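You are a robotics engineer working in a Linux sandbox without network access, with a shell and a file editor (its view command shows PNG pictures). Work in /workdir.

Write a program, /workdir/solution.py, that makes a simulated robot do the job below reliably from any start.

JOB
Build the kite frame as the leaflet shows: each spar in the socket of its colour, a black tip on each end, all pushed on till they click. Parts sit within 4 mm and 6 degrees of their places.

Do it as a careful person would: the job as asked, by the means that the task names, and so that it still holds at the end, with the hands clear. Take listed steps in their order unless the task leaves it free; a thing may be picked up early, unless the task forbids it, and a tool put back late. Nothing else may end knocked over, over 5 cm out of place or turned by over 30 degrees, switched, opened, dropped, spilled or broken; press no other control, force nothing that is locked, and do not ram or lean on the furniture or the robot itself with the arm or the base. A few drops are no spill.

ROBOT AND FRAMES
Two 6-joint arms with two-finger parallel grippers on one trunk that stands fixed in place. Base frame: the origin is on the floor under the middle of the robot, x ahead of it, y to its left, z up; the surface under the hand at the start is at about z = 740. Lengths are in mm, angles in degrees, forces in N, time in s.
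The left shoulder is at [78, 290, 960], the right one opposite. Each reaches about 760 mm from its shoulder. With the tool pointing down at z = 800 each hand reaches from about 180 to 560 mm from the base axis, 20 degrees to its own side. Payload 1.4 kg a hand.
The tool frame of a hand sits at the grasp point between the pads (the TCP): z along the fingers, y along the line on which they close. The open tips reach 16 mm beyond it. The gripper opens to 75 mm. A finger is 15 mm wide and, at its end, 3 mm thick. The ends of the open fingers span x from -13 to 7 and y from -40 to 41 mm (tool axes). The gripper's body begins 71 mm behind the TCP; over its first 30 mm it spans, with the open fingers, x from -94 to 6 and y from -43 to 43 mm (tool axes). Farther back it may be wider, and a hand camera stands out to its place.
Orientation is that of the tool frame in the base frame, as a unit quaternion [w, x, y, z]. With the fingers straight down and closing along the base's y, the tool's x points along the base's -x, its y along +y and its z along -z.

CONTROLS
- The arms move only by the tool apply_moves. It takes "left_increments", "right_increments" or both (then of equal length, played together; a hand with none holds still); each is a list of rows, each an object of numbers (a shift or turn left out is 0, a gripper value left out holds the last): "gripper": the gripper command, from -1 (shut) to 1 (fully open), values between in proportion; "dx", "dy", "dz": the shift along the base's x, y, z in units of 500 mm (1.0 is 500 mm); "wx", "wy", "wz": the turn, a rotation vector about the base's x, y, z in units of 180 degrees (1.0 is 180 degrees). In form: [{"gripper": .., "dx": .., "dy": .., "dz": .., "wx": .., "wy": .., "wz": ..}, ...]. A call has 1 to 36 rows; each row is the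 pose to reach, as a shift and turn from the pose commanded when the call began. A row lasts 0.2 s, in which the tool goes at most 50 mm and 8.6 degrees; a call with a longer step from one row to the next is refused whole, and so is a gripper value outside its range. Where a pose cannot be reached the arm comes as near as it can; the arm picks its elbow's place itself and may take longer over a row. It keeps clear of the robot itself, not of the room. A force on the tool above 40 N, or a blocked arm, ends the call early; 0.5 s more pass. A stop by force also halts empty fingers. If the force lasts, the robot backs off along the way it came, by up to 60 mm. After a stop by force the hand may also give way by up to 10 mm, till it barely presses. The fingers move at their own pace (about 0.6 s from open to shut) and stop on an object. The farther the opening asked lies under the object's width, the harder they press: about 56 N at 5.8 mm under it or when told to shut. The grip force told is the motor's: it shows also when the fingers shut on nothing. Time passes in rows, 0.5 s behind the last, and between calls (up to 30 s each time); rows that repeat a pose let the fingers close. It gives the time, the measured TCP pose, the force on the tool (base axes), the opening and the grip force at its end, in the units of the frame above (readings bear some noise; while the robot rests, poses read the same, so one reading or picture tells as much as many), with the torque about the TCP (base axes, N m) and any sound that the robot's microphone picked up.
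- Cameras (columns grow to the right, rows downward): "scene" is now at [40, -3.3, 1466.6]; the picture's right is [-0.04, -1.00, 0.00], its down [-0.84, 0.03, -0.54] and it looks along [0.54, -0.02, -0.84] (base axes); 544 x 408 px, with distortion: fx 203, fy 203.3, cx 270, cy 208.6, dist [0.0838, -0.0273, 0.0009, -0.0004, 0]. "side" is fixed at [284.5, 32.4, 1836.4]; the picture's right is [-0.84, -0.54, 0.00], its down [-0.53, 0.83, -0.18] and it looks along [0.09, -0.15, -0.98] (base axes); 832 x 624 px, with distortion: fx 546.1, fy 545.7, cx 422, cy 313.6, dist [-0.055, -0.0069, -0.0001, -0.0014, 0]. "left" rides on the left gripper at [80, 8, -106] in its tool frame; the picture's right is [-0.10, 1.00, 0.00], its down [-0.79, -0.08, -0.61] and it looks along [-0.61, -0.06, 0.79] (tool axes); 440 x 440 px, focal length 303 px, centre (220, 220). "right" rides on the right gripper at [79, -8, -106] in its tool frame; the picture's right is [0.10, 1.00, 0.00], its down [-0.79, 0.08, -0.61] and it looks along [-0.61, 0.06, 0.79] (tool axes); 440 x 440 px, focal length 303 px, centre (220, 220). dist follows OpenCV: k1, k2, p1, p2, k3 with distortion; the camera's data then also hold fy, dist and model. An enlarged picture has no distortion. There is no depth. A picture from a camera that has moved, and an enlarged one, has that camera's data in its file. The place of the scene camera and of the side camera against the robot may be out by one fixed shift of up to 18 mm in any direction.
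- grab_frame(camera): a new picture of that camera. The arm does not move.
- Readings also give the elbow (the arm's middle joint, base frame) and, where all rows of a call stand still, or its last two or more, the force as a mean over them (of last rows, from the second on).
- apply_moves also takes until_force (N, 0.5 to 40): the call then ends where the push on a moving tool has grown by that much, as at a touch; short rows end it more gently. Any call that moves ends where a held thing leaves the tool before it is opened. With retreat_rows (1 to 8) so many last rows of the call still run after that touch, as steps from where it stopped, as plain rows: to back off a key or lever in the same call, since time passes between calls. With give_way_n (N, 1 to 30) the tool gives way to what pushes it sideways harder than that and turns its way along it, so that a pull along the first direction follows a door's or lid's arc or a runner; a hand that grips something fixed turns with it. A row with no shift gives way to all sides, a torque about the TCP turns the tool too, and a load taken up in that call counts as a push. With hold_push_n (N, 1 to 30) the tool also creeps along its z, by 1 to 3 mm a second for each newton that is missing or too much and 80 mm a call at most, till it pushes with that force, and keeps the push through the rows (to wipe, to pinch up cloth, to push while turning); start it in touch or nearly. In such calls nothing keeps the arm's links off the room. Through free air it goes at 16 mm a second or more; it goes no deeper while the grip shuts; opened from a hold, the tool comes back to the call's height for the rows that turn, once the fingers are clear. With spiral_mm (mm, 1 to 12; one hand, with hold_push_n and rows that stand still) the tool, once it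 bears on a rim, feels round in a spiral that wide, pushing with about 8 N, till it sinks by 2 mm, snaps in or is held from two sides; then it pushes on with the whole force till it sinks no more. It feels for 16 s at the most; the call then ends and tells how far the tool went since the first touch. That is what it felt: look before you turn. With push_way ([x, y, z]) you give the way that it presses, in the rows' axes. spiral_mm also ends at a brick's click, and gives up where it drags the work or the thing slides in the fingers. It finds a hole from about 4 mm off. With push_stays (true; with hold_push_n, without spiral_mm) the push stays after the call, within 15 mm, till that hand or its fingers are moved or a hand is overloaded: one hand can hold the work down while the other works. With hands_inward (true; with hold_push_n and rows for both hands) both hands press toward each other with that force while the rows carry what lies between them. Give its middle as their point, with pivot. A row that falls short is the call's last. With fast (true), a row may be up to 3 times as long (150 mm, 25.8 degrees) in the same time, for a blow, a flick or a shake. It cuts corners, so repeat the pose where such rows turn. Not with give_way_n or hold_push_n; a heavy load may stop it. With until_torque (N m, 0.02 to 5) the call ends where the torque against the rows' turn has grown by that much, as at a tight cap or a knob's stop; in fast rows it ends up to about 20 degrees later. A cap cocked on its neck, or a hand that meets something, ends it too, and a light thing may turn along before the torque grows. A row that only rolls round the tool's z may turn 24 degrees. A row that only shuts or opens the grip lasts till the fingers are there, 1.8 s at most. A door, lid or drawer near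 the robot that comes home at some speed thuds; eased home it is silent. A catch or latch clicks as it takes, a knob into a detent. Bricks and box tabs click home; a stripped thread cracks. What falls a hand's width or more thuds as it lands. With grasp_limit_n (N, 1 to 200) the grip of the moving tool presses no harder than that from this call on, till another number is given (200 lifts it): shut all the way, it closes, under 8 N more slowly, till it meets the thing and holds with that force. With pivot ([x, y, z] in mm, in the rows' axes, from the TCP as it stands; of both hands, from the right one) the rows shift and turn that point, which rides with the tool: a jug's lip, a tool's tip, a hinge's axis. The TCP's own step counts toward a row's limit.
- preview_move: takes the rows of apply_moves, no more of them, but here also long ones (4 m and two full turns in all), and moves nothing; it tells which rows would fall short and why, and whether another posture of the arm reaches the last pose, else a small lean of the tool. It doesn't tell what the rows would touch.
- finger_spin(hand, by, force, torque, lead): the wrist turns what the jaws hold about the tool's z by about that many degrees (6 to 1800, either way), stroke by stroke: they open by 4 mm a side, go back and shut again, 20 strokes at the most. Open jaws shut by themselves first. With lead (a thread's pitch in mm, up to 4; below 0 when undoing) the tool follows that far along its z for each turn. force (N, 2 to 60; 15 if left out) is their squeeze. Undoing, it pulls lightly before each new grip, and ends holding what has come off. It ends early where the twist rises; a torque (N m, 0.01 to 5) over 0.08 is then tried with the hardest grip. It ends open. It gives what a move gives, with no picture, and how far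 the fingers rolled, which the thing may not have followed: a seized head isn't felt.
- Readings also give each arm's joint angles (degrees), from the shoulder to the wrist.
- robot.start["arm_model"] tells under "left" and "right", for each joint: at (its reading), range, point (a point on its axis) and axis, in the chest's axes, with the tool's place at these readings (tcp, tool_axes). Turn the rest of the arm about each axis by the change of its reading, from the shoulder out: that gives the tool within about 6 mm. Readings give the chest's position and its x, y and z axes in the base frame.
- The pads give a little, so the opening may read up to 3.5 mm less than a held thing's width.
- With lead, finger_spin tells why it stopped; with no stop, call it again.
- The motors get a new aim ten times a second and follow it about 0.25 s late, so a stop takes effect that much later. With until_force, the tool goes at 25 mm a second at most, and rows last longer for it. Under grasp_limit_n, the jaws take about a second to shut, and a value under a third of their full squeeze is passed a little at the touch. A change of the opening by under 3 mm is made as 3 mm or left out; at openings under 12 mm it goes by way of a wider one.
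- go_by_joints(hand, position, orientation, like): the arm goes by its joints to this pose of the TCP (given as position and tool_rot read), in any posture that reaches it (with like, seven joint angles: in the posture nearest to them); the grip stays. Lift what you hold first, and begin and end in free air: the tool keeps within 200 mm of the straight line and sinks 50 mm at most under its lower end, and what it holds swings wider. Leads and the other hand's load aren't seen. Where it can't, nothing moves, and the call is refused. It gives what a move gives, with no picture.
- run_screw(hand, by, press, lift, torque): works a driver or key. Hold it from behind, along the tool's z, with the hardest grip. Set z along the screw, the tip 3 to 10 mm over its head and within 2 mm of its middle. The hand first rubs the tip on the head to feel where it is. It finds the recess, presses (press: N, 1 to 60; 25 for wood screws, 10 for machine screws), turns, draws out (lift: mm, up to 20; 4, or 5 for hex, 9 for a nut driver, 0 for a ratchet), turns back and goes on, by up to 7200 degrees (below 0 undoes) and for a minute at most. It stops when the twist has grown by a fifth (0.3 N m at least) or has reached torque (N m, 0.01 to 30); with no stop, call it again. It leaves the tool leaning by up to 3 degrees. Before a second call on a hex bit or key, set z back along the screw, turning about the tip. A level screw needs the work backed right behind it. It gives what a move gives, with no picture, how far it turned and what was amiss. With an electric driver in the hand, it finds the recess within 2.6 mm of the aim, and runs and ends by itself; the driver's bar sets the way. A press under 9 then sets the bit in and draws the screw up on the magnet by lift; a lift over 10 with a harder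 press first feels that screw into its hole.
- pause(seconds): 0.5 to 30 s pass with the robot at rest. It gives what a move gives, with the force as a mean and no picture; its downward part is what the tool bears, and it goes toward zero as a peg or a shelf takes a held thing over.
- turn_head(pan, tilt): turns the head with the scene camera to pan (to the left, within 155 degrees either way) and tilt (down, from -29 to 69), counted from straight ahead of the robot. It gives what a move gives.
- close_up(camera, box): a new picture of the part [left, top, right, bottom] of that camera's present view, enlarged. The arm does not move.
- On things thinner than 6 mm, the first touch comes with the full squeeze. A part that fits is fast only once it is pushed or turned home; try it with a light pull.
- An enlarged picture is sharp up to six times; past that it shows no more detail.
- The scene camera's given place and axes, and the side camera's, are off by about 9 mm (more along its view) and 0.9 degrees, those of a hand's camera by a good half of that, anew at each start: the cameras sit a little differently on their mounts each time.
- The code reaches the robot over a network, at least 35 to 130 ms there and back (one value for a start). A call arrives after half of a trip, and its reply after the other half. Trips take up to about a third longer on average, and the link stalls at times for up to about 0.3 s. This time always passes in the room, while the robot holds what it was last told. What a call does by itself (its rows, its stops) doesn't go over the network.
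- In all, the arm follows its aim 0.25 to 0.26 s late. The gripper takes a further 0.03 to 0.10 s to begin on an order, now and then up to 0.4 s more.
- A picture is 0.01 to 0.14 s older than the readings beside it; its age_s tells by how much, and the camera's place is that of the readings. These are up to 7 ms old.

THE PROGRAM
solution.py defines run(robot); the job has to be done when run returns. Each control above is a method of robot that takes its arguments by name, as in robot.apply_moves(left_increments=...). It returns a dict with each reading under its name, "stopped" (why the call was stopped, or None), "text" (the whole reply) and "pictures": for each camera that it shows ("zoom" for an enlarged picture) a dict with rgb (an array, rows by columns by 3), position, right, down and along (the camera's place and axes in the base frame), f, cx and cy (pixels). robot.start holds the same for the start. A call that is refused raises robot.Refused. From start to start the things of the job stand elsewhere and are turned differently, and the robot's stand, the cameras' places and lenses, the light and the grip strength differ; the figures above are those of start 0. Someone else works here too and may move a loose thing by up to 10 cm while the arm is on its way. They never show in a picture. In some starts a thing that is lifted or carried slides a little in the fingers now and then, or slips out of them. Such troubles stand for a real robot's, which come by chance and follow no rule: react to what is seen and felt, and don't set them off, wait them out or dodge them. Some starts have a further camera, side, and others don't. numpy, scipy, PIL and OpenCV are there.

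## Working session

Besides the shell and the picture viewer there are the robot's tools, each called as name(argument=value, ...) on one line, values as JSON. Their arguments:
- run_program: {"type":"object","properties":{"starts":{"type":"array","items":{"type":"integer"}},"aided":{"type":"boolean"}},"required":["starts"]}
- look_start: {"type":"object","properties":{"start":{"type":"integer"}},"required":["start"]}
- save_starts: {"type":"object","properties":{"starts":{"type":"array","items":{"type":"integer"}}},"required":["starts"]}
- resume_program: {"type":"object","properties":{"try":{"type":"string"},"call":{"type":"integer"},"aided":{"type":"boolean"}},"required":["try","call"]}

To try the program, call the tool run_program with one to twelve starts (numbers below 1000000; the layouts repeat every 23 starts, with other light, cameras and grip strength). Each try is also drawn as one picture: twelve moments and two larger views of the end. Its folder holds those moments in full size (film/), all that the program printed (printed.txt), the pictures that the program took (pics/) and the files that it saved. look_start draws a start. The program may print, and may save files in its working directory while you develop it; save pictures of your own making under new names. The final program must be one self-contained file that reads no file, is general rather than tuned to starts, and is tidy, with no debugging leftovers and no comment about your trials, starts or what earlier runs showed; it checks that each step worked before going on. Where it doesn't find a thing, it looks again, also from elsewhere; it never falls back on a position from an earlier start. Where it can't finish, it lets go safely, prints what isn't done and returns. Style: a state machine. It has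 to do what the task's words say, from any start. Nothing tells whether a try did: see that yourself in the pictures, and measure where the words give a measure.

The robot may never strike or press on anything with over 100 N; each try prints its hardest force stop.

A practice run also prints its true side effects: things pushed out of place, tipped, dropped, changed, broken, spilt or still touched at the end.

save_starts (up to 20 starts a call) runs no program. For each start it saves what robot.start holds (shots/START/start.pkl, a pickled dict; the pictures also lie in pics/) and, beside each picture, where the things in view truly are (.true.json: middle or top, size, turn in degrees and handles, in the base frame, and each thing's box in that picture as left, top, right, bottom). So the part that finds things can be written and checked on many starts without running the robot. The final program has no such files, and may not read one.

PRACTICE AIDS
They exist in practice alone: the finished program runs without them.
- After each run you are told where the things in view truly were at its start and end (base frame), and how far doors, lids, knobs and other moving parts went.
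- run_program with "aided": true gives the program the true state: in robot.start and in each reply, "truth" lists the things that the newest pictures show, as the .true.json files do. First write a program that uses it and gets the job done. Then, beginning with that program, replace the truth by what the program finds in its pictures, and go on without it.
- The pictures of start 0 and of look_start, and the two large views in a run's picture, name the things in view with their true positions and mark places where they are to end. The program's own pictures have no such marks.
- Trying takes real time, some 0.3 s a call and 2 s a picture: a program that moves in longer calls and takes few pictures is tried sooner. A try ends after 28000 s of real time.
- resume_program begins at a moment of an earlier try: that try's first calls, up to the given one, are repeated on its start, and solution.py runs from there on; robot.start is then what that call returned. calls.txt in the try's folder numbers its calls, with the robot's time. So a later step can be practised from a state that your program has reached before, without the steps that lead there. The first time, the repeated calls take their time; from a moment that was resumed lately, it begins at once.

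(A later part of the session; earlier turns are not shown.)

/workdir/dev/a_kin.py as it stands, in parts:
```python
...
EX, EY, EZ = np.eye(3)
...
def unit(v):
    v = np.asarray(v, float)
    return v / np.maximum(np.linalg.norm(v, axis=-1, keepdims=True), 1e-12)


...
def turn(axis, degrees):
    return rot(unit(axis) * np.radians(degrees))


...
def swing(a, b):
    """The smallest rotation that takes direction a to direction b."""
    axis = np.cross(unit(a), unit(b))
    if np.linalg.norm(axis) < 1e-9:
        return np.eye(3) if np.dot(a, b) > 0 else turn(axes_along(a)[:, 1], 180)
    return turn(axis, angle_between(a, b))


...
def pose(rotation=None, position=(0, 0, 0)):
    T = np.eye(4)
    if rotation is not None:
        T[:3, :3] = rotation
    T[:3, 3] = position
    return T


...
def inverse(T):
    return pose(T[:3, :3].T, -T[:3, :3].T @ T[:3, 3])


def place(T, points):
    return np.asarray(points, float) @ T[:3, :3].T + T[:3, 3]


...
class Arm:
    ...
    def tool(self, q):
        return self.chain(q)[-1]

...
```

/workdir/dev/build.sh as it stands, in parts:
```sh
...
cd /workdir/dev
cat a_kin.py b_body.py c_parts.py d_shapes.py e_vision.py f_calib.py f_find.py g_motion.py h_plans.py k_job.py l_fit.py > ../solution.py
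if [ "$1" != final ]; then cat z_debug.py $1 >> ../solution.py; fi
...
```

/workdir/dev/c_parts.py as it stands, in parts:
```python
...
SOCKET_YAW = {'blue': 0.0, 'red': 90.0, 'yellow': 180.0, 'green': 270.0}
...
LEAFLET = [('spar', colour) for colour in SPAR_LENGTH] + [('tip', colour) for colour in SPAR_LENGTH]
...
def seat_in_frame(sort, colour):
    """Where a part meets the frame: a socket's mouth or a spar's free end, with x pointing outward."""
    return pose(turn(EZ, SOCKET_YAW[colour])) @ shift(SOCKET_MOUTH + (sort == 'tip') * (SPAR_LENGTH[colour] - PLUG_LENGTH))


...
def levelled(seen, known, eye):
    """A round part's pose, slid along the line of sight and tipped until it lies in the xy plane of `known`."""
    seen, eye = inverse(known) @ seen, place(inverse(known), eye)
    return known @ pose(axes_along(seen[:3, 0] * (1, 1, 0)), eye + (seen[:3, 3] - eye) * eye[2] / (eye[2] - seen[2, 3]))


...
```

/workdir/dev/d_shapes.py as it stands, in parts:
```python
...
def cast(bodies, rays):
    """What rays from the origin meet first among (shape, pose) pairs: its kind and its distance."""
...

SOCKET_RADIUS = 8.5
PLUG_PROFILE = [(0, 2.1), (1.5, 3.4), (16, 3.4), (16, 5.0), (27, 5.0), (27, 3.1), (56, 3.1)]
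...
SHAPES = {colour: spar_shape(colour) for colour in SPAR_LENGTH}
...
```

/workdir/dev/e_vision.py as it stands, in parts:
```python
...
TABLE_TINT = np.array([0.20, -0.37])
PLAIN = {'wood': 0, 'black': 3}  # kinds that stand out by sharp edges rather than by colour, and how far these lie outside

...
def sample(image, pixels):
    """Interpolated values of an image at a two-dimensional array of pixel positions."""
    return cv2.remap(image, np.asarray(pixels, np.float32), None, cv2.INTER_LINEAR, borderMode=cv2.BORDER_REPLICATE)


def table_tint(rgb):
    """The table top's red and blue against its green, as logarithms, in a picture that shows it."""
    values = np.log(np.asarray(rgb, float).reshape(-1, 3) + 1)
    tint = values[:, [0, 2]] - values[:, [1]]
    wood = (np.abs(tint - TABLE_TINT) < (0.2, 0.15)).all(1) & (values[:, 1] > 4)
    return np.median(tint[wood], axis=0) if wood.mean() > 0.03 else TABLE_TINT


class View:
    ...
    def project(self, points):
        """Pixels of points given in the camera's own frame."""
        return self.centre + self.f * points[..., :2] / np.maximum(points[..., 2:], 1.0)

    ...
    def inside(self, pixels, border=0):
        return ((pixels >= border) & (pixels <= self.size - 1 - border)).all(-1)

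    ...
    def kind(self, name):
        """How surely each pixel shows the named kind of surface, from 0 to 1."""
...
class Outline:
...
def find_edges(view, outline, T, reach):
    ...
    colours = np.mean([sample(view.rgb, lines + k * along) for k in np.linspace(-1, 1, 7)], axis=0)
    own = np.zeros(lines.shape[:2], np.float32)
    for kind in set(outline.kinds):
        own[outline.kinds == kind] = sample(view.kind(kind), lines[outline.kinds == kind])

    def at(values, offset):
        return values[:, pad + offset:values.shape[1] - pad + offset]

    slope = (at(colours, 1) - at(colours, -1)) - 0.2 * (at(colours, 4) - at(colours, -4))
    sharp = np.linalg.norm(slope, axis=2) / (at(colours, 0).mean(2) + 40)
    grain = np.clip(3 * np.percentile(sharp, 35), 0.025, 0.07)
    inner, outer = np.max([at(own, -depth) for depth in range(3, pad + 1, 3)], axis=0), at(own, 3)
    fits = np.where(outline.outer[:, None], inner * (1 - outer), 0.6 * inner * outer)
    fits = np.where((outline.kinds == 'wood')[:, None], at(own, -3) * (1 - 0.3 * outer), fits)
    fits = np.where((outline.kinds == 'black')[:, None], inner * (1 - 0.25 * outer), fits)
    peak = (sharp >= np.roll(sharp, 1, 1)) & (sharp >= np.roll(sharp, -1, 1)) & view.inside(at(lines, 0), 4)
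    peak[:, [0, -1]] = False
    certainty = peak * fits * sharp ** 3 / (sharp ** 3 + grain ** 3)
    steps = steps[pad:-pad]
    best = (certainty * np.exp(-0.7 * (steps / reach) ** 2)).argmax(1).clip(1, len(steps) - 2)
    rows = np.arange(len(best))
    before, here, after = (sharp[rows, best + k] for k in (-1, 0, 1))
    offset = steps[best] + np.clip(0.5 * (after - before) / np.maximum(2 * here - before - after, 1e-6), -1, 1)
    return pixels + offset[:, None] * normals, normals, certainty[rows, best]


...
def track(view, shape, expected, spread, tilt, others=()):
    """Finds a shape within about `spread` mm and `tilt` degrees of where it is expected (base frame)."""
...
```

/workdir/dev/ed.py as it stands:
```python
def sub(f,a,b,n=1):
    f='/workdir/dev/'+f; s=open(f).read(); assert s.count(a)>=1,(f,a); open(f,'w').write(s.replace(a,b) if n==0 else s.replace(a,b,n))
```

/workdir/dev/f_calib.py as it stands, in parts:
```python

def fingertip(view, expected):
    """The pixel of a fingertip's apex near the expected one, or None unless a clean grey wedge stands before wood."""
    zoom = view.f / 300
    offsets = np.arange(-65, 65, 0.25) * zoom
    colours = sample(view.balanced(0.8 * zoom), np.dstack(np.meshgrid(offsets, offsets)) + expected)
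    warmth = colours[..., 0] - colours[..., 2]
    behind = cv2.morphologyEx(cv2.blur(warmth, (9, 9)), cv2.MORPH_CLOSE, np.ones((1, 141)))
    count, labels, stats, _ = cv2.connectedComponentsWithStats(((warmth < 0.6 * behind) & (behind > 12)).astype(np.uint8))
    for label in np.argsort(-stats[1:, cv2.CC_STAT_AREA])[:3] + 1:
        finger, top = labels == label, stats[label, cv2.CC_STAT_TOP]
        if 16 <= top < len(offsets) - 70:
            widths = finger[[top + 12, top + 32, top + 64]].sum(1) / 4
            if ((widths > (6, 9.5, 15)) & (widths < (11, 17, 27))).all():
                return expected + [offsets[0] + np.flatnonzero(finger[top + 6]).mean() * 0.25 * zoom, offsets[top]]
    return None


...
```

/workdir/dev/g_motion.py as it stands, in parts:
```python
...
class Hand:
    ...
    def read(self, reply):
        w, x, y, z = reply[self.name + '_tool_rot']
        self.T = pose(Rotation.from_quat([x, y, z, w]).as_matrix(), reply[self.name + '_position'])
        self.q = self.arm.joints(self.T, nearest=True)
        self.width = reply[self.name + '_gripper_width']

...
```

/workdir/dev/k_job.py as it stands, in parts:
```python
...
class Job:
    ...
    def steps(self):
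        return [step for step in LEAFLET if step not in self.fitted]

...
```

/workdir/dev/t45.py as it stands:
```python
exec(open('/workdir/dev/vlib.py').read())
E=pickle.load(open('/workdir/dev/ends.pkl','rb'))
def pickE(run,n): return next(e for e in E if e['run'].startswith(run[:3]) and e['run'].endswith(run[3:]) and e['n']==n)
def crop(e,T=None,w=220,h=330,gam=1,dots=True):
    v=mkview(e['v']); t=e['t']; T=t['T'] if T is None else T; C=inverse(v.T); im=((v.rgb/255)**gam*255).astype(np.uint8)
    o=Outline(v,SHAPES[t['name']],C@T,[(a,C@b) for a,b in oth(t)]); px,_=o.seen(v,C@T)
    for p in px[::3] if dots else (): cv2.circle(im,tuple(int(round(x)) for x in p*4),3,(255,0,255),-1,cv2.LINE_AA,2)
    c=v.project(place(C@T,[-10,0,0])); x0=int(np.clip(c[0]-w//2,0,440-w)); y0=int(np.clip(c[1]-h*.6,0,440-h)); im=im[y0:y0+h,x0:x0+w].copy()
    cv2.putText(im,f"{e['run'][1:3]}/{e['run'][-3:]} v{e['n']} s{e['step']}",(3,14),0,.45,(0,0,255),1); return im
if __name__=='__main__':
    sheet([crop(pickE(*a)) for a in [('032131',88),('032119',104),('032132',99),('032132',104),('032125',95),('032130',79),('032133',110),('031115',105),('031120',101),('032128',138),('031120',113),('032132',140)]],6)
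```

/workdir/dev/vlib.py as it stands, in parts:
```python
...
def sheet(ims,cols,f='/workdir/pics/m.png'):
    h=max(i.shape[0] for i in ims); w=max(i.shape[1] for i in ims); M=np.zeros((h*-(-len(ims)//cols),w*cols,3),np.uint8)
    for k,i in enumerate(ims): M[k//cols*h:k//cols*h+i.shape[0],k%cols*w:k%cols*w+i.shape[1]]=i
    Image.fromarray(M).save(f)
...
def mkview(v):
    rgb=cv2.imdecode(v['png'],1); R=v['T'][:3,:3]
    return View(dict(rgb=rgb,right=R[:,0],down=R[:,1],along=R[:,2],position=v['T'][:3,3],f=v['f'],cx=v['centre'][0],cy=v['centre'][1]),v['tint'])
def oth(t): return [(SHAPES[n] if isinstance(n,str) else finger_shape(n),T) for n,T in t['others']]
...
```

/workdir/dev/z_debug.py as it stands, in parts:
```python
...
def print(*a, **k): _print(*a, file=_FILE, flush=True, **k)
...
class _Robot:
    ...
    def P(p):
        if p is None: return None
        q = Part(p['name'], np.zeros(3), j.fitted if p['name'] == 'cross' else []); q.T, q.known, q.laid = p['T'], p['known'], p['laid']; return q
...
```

```bash
cd /workdir/dev; export OMP_NUM_THREADS=1 OPENBLAS_NUM_THREADS=1; cat > t49.py <<'EOF'
__name__='x'
exec(open('/workdir/dev/t45.py').read())
def width(v,T,s0,s1,r):
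    Tc=inverse(v.T)@T; s=np.arange(s0,s1,.2); ax=place(Tc,s[:,None]*EX); side=unit(np.cross(Tc[:3,0],Tc[:3,3])); u=np.arange(-r-2,r+2.01,.05)
    px=v.project(ax[:,None]+u[:,None]*side); ok=v.inside(px,2).all(1); P=sample(v.rgb,px[ok]).mean(0)
    g=np.linalg.norm(P[4:]-P[:-4],axis=1); u=u[2:-2]; n=len(u)//2
    def pk(g,u): k=g.argmax(); w=np.maximum(g-.5*g[k],0)*(abs(u-u[k])<.5); return (w*u).sum()/w.sum()
    return pk(g[:60],u[:60]),pk(g[-60:],u[-60:])
for run,ns in (('032125',(50,51,52,53,54,55,56,57,58,62,63)),('032132',(58,59,60,61,62,66,67))):
  for n in ns:
    e=pickE(run,n); v=mkview(e['v']); t=e['t']; S=t['T']@pose(turn(EZ,270)); a=width(v,S,15,22,8.5); b=width(v,S,23,30,8.5)
    sp=e['tip'][0]['T'] if e['tip'] else t['others'][1][1]; c=width(v,sp,18,25,5); C=inverse(v.T)
    print(n,t['state'],t['spread'],'f%.0f'%v.f,'socket',np.array(a+b),'collar',np.array(c),'mouth cam',place(C@S,[32,0,0]).round(1),'axis',(C@S)[:3,0],'plug',(C@sp)[:3,3].round(1),(C@sp)[:3,0])
EOF
python3 t49.py
```

```text
50 align 22 f564 socket [-9.09  8.62 -9.1   8.52] collar [-5.18  5.13] mouth cam [  5.7 -66.4 127.5] axis [-0.08  0.93  0.35] plug [  2.2 -52.8 131.7] [-0.09  0.92  0.37]
51 align 8 f744 socket [-8.98  8.55 -8.98  8.54] collar [-5.18  5.13] mouth cam [  3.2 -57.5 128.2] axis [-0.09  0.93  0.36] plug [  2.2 -52.7 131.5] [-0.09  0.93  0.37]
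52 align 8 f744 socket [-8.98  8.47 -8.98  8.48] collar [-5.17  5.13] mouth cam [  2.1 -60.  128.3] axis [-0.09  0.93  0.37] plug [  2.2 -52.7 131.5] [-0.09  0.93  0.37]
53 align 22 f560 socket [-8.6   8.56 -8.6   8.57] collar [-5.18  5.12] mouth cam [ 11.5 -55.1 123.5] axis [-0.11  0.91  0.41] plug [  2.2 -52.8 131.7] [-0.09  0.92  0.37]
54 align 8 f740 socket [-9.01  8.59 -9.01  8.51] collar [-5.17  5.13] mouth cam [  4.6 -64.  132.7] axis [-0.09  0.93  0.37] plug [  2.2 -52.7 131.5] [-0.09  0.93  0.37]
55 align 8 f740 socket [-8.99  8.44 -8.98  8.48] collar [-5.17  5.13] mouth cam [  2.5 -59.3 131.7] axis [-0.09  0.93  0.35] plug [  2.2 -52.7 131.4] [-0.09  0.92  0.37]
56 align 22 f569 socket [-8.68  8.57 -8.67  8.65] collar [-5.17  5.13] mouth cam [ 10.8 -53.5 125.4] axis [-0.1   0.93  0.36] plug [  2.2 -52.8 131.6] [-0.09  0.92  0.37]
57 align 8 f740 socket [-8.98  8.49 -8.98  8.53] collar [-5.17  5.14] mouth cam [  2.7 -61.3 126.5] axis [-0.09  0.92  0.37] plug [  2.2 -52.7 131.4] [-0.09  0.92  0.37]
58 align 8 f740 socket [-8.95  8.48 -8.98  8.49] collar [-5.17  5.14] mouth cam [  2.  -56.9 125. ] axis [-0.08  0.93  0.36] plug [  2.2 -52.7 131.4] [-0.09  0.92  0.37]
62 align 8 f744 socket [-9.01  8.47 -8.98  8.51] collar [-5.17  5.14] mouth cam [  3.6 -61.4 134.5] axis [-0.09  0.93  0.35] plug [  2.2 -52.7 131.3] [-0.09  0.92  0.37]
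63 insert 14 f757 socket [-8.55  8.56 -8.58  8.53] collar [-4.91  5.42] mouth cam [  0.9 -39.1 136.7] axis [-0.09  0.91  0.4 ] plug [  1.9 -52.7 131.5] [-0.09  0.92  0.37]
58 align 8 f728 socket [-8.96  8.52 -8.98  8.48] collar [-5.18  5.12] mouth cam [  3.7 -58.4 127.8] axis [-0.08  0.93  0.35] plug [  4.1 -50.6 130.2] [-0.09  0.92  0.37]
59 align 22 f560 socket [-8.61  8.58 -8.59  8.56] collar [-5.17  5.12] mouth cam [  5.1 -57.9 123.9] axis [-0.09  0.93  0.37] plug [  4.1 -50.7 130.5] [-0.09  0.92  0.37]
60 align 8 f724 socket [-9.05  8.57 -9.04  8.55] collar [-5.18  5.12] mouth cam [  5.7 -60.7 131.9] axis [-0.09  0.92  0.37] plug [  4.1 -50.6 130.2] [-0.09  0.92  0.37]
61 align 8 f724 socket [-8.91  8.47 -8.89  8.48] collar [-5.17  5.12] mouth cam [  4.4 -56.9 128.5] axis [-0.09  0.92  0.39] plug [  4.1 -50.6 130.2] [-0.09  0.92  0.37]
62 align 8 f728 socket [-9.03  8.57 -9.03  8.54] collar [-5.18  5.13] mouth cam [  5.4 -59.2 131.7] axis [-0.09  0.93  0.35] plug [  4.1 -50.6 130.2] [-0.09  0.92  0.37]
66 align 8 f724 socket [-9.    8.53 -8.99  8.53] collar [-5.18  5.12] mouth cam [  5.6 -58.7 129.3] axis [-0.09  0.93  0.35] plug [  4.1 -50.6 130.2] [-0.09  0.93  0.37]
67 insert 14 f724 socket [-8.58  8.57 -8.58  8.57] collar [-5.37  4.95] mouth cam [  2.7 -39.3 135. ] axis [-0.11  0.9   0.42] plug [  4.3 -50.7 130.2] [-0.09  0.93  0.37]
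```

```bash
cd /workdir/dev; export OMP_NUM_THREADS=1 OPENBLAS_NUM_THREADS=1; cat > t50.py <<'EOF'
__name__='x'
exec(open('/workdir/dev/t45.py').read())
ims=[]
L=[pickE('032125',52),pickE('032125',53)]+[next(e for e in E if e['run']==r and e['step']==k and e['t']['spread']==8) for r,k in (('032_start129',0),('032_start132',0))]
for e in L:
    v=mkview(e['v']); t=e['t']; col=LEAFLET[e['step']][1]; T=t['T']@pose(turn(EZ,SOCKET_YAW[col])); r=8.5
    Tc=inverse(v.T)@T; s=np.arange(17,29,.2); ax=place(Tc,s[:,None]*EX); side=unit(np.cross(Tc[:3,0],Tc[:3,3])); u=np.arange(-11,11,.05)
    px=v.project(ax[:,None]+u[:,None]*side); S=sample(v.rgb,px); K=sample(v.kind(col),px).mean(0); P=S.mean(0)
    im=np.full((330,440,3),255,np.uint8); im[:60]=S[:60]
    for c in range(3): cv2.polylines(im,[np.column_stack([np.arange(len(u)),325-P[:,c]]).astype(np.int32)],False,tuple(255*(np.arange(3)==c)*.8),1,cv2.LINE_AA)
    cv2.polylines(im,[np.column_stack([np.arange(len(u)),325-K*250]).astype(np.int32)],False,(0,0,0),1,cv2.LINE_AA)
    for x in (50,390): im[55:330:3,x]=(255,0,255)
    ims.append(im)
sheet(ims,4)
EOF
python3 t50.py
```

```text
(no output)
```

View /workdir/pics/m.png

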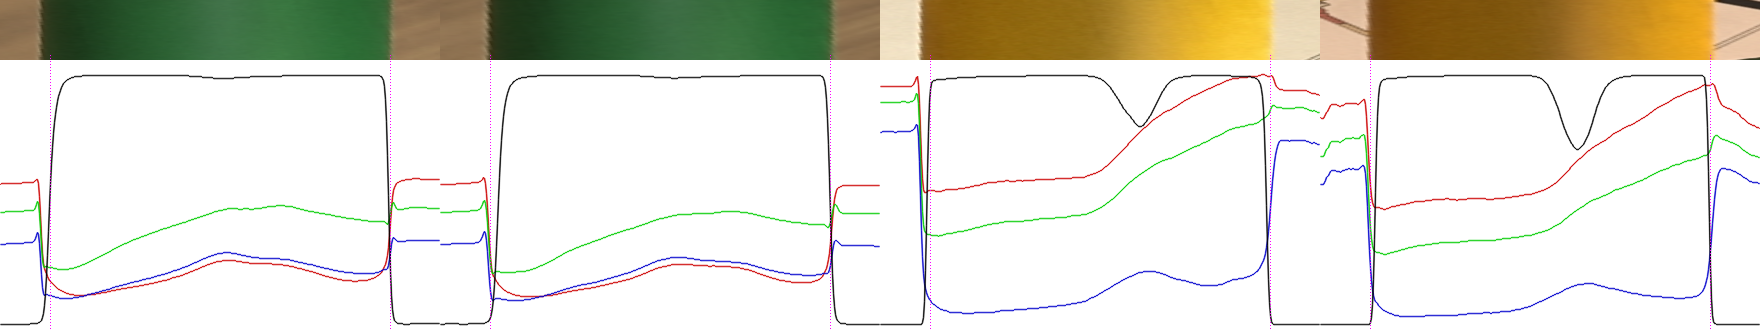

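```bash
cd /workdir/dev; export OMP_NUM_THREADS=1 OPENBLAS_NUM_THREADS=1; python3 - <<'EOF'
from ed import sub
sub('e_vision.py',"""    slope = (at(colours, 1) - at(colours, -1)) - 0.2 * (at(colours, 4) - at(colours, -4))
    sharp = np.linalg.norm(slope, axis=2) / (at(colours, 0).mean(2) + 40)
""","""    slope = np.linalg.norm((at(colours, 1) - at(colours, -1)) - 0.2 * (at(colours, 4) - at(colours, -4)), axis=2)
    sharp = slope / (at(colours, 0).mean(2) + 40)
""")
sub('e_vision.py',"""    peak[:, [0, -1]] = False
""","""    peak &= slope > ECHO * cv2.dilate(slope, np.ones((1, 9)))
    peak[:, [0, -1]] = False
""")
sub('e_vision.py',"""PLAIN = {""","""ECHO = 0.55  # a strong edge has echoes of up to this share of its strength beside it
PLAIN = {""")
sub('e_vision.py',"""def fingertip(view""","""def between_sides(view, T, others):
    \"\"\"Corrects the pose of a spar's end by the sharpest edges that run along it; shading does not mislead this.\"\"\"
    T, others = inverse(view.T) @ T, [(other, inverse(view.T) @ pose_) for other, pose_ in others]
    for reach in (2.0, 0.7):
        axis, side = place(T, np.arange(-3, -70, -0.25)[:, None] * EX), unit(np.cross(T[:3, 0], T[:3, 3]))
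        axis = axis[view.inside(view.project(axis), 20) & (cast(others, unit(axis))[1] > np.linalg.norm(axis, axis=1) + 8)]
        if len(axis) < 100:
            break
        middles = []
        for stretch in np.array_split(axis, 4):
            pace = 0.5 * T[2, 3] / view.f
            across = np.arange(-6.5, 6.5, pace)
            light = np.log(cv2.blur(sample(view.rgb, view.project(stretch[:, None] + across[:, None] * side)), (1, 9)) + 100)
            slope = np.roll(light, 2, 1) - np.roll(light, -2, 1) - (np.roll(light, 6, 1) - np.roll(light, -6, 1)) / 3
            sharp = np.median(np.linalg.norm(slope, axis=2), axis=0)
            edges = []
            for sign in (-1, 1):
                best = (sharp * (np.abs(across - sign * SPAR_RADIUS) < reach)).argmax()
                before, here, after = sharp[best - 1:best + 2]
                edges.append(across[best] + pace * np.clip(0.5 * (after - before) / (2 * here - before - after + 1e-9), -1, 1))
            middles.append((stretch.mean(0) + np.mean(edges) * side) * 2 * SPAR_RADIUS / (edges[1] - edges[0]))
        middle = np.mean(middles, axis=0)
        way = unit(np.polyfit(np.arange(4), middles, 1)[0])
        along = np.linalg.lstsq(np.column_stack([-way, unit(T[:3, 3])]), middle, rcond=None)[0][0]
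        T = pose(swing(T[:3, 0], -way) @ T[:3, :3], middle + along * way)
    return view.T @ T


def fingertip(view""")
sub('d_shapes.py',"SOCKET_RADIUS = 8.5","SOCKET_RADIUS, SPAR_RADIUS = 8.5, 3.0")
EOF
cat > t51.py <<'EOF'
# re-track the last look before each crossing, and the look after it
__name__='x'
exec(open('/workdir/dev/t45.py').read())
ECHO=float(os.environ.get('ECHO',ECHO)); steps=[int(a) for a in sys.argv[2].split(',')]; out=[]
for i,e in enumerate(E):
    if e['run'][:3]=='029' or e['step'] not in steps or e['t']['state']!='align': continue
    D=open(f"/workdir/runs/{e['run']}/log.txt").read().split('\n'); k=max(j for j,l in enumerate(D) if l.startswith(f"      v{e['n']} "))
    if 'insert' not in D[k+1]: continue
    end=next(j for j in range(k+2,len(D)) if re.search(r'\] (align|release|recover|test)',D[j])); ok='release' in D[end] or any('snap' in l for l in D[k:end])
    sort,col=LEAFLET[e['step']]; row=dict(run=e['run'],n=e['n'],step=e['step'],ok=ok)
    rel=np.eye(4) if sort=='tip' else seat_in_frame(sort,col); v=mkview(e['v']); u=e['tip'][0]; tool=e['v']['tools']['right'][0]
    f=track(v,SHAPES[u['name']],u['T'],4,4,oth(u)); row['ps']=(u['support'],f.support)
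    old=inverse(tool)@e['t']['others'][1][1]; new=inverse(tool)@f.T; row['part']=place(inverse(u['T']),f.T[:3,3])
    if sort=='tip': new=levelled(new,old,place(inverse(tool),v.T[:3,3]))
    for key,x in (('near',e),('seen',E[i+1] if ok and E[i+1]['t']['state']=='insert' else None)):
        if x is None: continue
        v=mkview(x['v']); t=x['t']; tool=x['v']['tools']['right'][0]; f=track(v,SHAPES[t['name']],t['expected'],t['spread'],t['tilt'],oth(t)); Ts=[(t['T'],old),(f.T,new)]
        if sort=='tip': Ts.append((between_sides(v,f.T,oth(t)),new))
        g=[]
        for T,P in Ts:
            S=T@rel; eye=unit(place(inverse(S),v.T[:3,3])*(0,1,1)); p=place(inverse(S),(tool@P)[:3,3]); g.append((p[0],p@eye,p@np.cross(EX,eye),np.degrees((inverse(S)@tool@P)[:3,0]@eye)))
        row[key]=np.array(g); row[key+'s']=(t['support'],f.support)
    out.append(row)
pickle.dump(out,open(sys.argv[1],'wb'))
EOF
cat > t52.py <<'EOF'
import pickle,sys,numpy as np
np.set_printoptions(precision=1,suppress=True,linewidth=220)
R=sum((pickle.load(open(f,'rb')) for f in sys.argv[1:]),[])
for k in sorted({r['step'] for r in R}):
    A=[r for r in R if r['step']==k]; print('step',k,'supports part',np.mean([r['ps'] for r in A],0).round(2)*100,'seat',np.mean([r['nears'] for r in A],0).round(2)*100,'part shift',np.mean([r['part'] for r in A],0),np.std([r['part'] for r in A],0))
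    for j in range(len(A[0]['near'])):
        s=np.array([r['seen'][j] for r in A if 'seen' in r]); n=np.array([r['near'][j] for r in A if r['ok']])
        print('  ',j,'seen',s.mean(0),s.std(0),'in %.1f +- %.1f'%(n[:,1].mean(),n[:,1].std()),'[%.1f %.1f] tilt %.1f %.1f'%(n[:,1].min(),n[:,1].max(),n[:,3].mean(),n[:,3].std()),'missed',np.sort([r['near'][j][1] for r in A if not r['ok']]).round(0).astype(int).tolist())
EOF
time (python3 t51.py /tmp/a.pkl 0,2,3,5 & python3 t51.py /tmp/b.pkl 1,4,6,7; wait); python3 t52.py /tmp/a.pkl /tmp/b.pkl
```

```text
Traceback (most recent call last):
  File "<stdin>", line 13, in <module>
  File "/workdir/dev/ed.py", line 2, in sub
    f='/workdir/dev/'+f; s=open(f).read(); assert s.count(a)>=1,(f,a); open(f,'w').write(s.replace(a,b) if n==0 else s.replace(a,b,n))
                                                  ^^^^^^^^^^^^^
AssertionError: ('/workdir/dev/e_vision.py', 'def fingertip(view')
Traceback (most recent call last):
  File "/workdir/dev/t51.py", line 18, in <module>
    if sort=='tip': Ts.append((between_sides(v,f.T,oth(t)),new))
                               ^^^^^^^^^^^^^
NameError: name 'between_sides' is not defined
Traceback (most recent call last):
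  File "/workdir/dev/t51.py", line 18, in <module>
    if sort=='tip': Ts.append((between_sides(v,f.T,oth(t)),new))
                               ^^^^^^^^^^^^^
NameError: name 'between_sides' is not defined

real	0m6.665s
user	0m8.440s
sys	0m1.818s
Traceback (most recent call last):
  File "/workdir/dev/t52.py", line 3, in <module>
    R=sum((pickle.load(open(f,'rb')) for f in sys.argv[1:]),[])
  File "/workdir/dev/t52.py", line 3, in <genexpr>
    R=sum((pickle.load(open(f,'rb')) for f in sys.argv[1:]),[])
                       ~~~~^^^^^^^^
FileNotFoundError: [Errno 2] No such file or directory: '/tmp/a.pkl'
```

```bash
cd /workdir/dev; export OMP_NUM_THREADS=1 OPENBLAS_NUM_THREADS=1; cat >> e_vision.py <<'EOF'


def between_sides(view, T, others):
    """Corrects the pose of a spar's end by the sharpest edges that run along it; shading does not mislead this."""
    to_camera = inverse(view.T)
    T, others = to_camera @ T, [(other, to_camera @ at) for other, at in others]
    for reach in (2.0, 0.7):
        axis, side = place(T, np.arange(-3, -70, -0.25)[:, None] * EX), unit(np.cross(T[:3, 0], T[:3, 3]))
        axis = axis[view.inside(view.project(axis), 20) & (cast(others, unit(axis))[1] > np.linalg.norm(axis, axis=1) + 8)]
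        if len(axis) < 100:
            break
        middles, pace = [], 0.5 * T[2, 3] / view.f
        across = np.arange(-7, 7, pace)
        for stretch in np.array_split(axis, 4):
            light = np.log(cv2.blur(sample(view.rgb, view.project(stretch[:, None] + across[:, None] * side)), (1, 9)) + 100)
            slope = np.roll(light, 2, 1) - np.roll(light, -2, 1) - (np.roll(light, 6, 1) - np.roll(light, -6, 1)) / 3
            sharp = np.median(np.linalg.norm(slope, axis=2), axis=0)
            best = (sharp * (np.abs(across - [[-SPAR_RADIUS], [SPAR_RADIUS]]) < reach)).argmax(1)
            edges = across[best] + pace * vertex(sharp[best - 1], sharp[best], sharp[best + 1])
            middles.append((stretch.mean(0) + edges.mean() * side) * 2 * SPAR_RADIUS / (edges[1] - edges[0]))
        middle, way = np.mean(middles, axis=0), unit(-np.polyfit(np.arange(4), middles, 1)[0])
        along = np.linalg.lstsq(np.column_stack([-way, T[:3, 3]]), middle, rcond=None)[0][0]
        T = pose(swing(T[:3, 0], way) @ T[:3, :3], middle + along * way)
    return view.T @ T
EOF
python3 - <<'EOF'
from ed import sub
sub('d_shapes.py',"SOCKET_RADIUS = 8.5","SOCKET_RADIUS, SPAR_RADIUS = 8.5, 3.0")
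sub('e_vision.py',"""    before, here, after = (sharp[rows, best + k] for k in (-1, 0, 1))
    offset = steps[best] + np.clip(0.5 * (after - before) / np.maximum(2 * here - before - after, 1e-6), -1, 1)
""","""    offset = steps[best] + vertex(*(sharp[rows, best + k] for k in (-1, 0, 1)))
""")
sub('e_vision.py',"""def table_tint(rgb):""","""def vertex(before, here, after):
    \"\"\"Where between three samples their peak lies, from -1 to 1.\"\"\"
    return np.clip(0.5 * (after - before) / np.maximum(2 * here - before - after, 1e-6), -1, 1)


def table_tint(rgb):""")
EOF
time (python3 t51.py /tmp/a.pkl 0,2,3,5 & python3 t51.py /tmp/b.pkl 1,4,6,7; wait); python3 t52.py /tmp/a.pkl /tmp/b.pkl
```

```text
step 0 supports part [87. 86.] seat [87. 84.] part shift [-0.  0.  0.] [0. 0. 0.]
   0 seen [-14.2  -0.2   0.2   2.3] [0.8 0.7 0.2 1.2] in 1.3 +- 1.6 [-1.3 5.8] tilt -0.2 0.6 missed [-2, -1, -1, -1, -1, 0, 0, 0, 0, 0, 1, 2]
   1 seen [-14.1  -0.4   0.2   2.5] [0.8 0.4 0.2 1.2] in -0.1 +- 1.8 [-2.9 3.4] tilt 1.1 1.1 missed [-4, -4, -3, -3, -3, -3, -3, -2, -2, -2, -1, -1]
step 1 supports part [93. 92.] seat [85. 84.] part shift [ 0. -0. -0.] [0. 0. 0.]
   0 seen [-13.3   0.4   0.2   2.3] [1.3 0.5 0.3 0.8] in -0.1 +- 0.6 [-0.9 1.2] tilt 0.1 0.6 missed []
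   1 seen [-13.3   0.3   0.2   2.5] [1.3 0.6 0.3 0.8] in -0.1 +- 0.5 [-0.8 1.1] tilt 0.3 0.7 missed []
step 2 supports part [92. 92.] seat [89. 85.] part shift [-0. -0.  0.] [0. 0. 0.]
   0 seen [-13.3   0.4   0.1   2.9] [2.  1.4 0.2 1.4] in 2.7 +- 1.8 [-0.6 6.0] tilt -0.4 0.6 missed [-3, -3, -3, -2, -2, -2, -1, 0, 0, 0, 0, 0, 0, 0, 0, 0, 0, 0, 0, 0, 0, 0, 0, 1, 1, 2, 2, 2, 3, 3, 3]
   1 seen [-13.3   0.1   0.    3.1] [2.  0.8 0.2 1.5] in 1.0 +- 1.7 [-2.4 4.1] tilt 0.9 1.0 missed [-6, -5, -5, -5, -4, -3, -3, -3, -3, -3, -3, -2, -2, -2, -2, -2, -2, -2, -2, -2, -2, -2, -1, -1, 0, 0, 0, 0, 0, 0, 1]
step 3 supports part [93. 92.] seat [85. 81.] part shift [-0. -0. -0.] [0. 0. 0.]
   0 seen [-13.5   0.4   0.2   2.3] [1.7 0.7 0.2 0.9] in -0.0 +- 0.7 [-1.0 2.1] tilt 0.1 0.5 missed [-1, 0]
   1 seen [-13.5   0.2   0.2   2.6] [1.7 0.5 0.2 1. ] in -0.3 +- 1.0 [-2.6 2.4] tilt 0.6 0.6 missed [-4, 0]
step 4 supports part [95. 77.] seat [86. 85.] part shift [ 0.  -0.1 -0.2] [0.4 0.2 0.7]
   0 seen [-12.7   1.6   0.    2.1] [0.6 1.6 0.4 0.5] in 1.4 +- 1.5 [-1.5 3.6] tilt -0.3 0.4 missed [-5, -4, -1, -1, -1, -1, -1, -1, 0, 0, 0, 0, 0, 0, 0, 0, 1, 1, 2, 4]
   1 seen [-12.8   1.6   0.1   2.1] [0.6 1.6 0.3 0.5] in 1.3 +- 1.5 [-1.5 3.6] tilt -0.3 0.4 missed [-10, -5, -1, -1, -1, -1, -1, -1, 0, 0, 0, 0, 0, 0, 0, 0, 1, 1, 2, 4]
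   2 seen [-17.8   3.3   0.    3.2] [16.1  5.1  0.4 12.5] in 3.8 +- 6.4 [-4.1 17.1] tilt 2.7 9.4 missed [-40, -29, -27, -8, -5, -5, -2, -2, -2, -2, -2, -2, -1, -1, -1, 0, 0, 4, 11, 12]
step 5 supports part [89. 64.] seat [66. 67.] part shift [ 0.  -0.1 -0.2] [0.2 0.3 0.5]
   0 seen [-12.4   0.2  -0.1   2.4] [1.2 0.9 0.4 0.4] in 0.5 +- 1.6 [-1.0 5.2] tilt 0.0 0.3 missed [-2, -1, -1, 0, 0, 0, 0, 2, 2]
   1 seen [-12.4   0.2  -0.    2.4] [1.1 0.9 0.3 0.4] in 0.6 +- 1.7 [-1.1 5.6] tilt 0.0 0.3 missed [-10, -8, -8, -7, -2, -1, -1, 0, 2]
   2 seen [-12.7   0.3  -0.    2.4] [2.4 1.6 0.3 3.2] in -0.1 +- 2.1 [-2.5 7.7] tilt -1.1 1.8 missed [-12, -10, -9, -6, -3, -1, 0, 0, 0]
step 6 supports part [98. 71.] seat [69. 69.] part shift [ 0.1 -0.2 -0.3] [0.3 0.3 0.7]
   0 seen [-12.4   0.4  -0.1   2.3] [1.1 1.2 0.4 0.6] in 0.2 +- 0.8 [-1.0 2.5] tilt 0.0 0.3 missed [-1, -1, 0, 2]
   1 seen [-12.5   0.4   0.    2.2] [1.1 1.2 0.2 0.6] in 0.2 +- 0.9 [-1.0 2.5] tilt -0.0 0.4 missed [-9, -1, -1, 3]
   2 seen [-12.3  -0.    0.    1.4] [1.5 1.7 0.2 2.2] in -0.6 +- 1.3 [-3.0 1.4] tilt -1.2 1.9 missed [-10, -2, -2, 2]
step 7 supports part [102.  78.] seat [67. 67.] part shift [-0.   0.   0.1] [0.2 0.2 0.5]
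   0 seen [-11.4   0.5   0.2   2.4] [1.  1.2 0.3 0.3] in -0.0 +- 1.2 [-2.8 2.8] tilt -0.0 0.2 missed [-1, 0, 0, 0, 2, 3]
   1 seen [-11.4   0.5   0.2   2.3] [1.  1.2 0.2 0.3] in -0.1 +- 1.2 [-2.8 2.8] tilt -0.1 0.2 missed [-2, 0, 0, 0, 2, 3]
   2 seen [-10.9  -0.3   0.2   0.5] [1.  1.  0.2 1.3] in -1.4 +- 1.2 [-4.0 1.5] tilt -2.2 1.2 missed [-33, -1, 0, 0, 1, 2]
real	1m50.543s
user	3m17.377s
sys	0m2.465s
```

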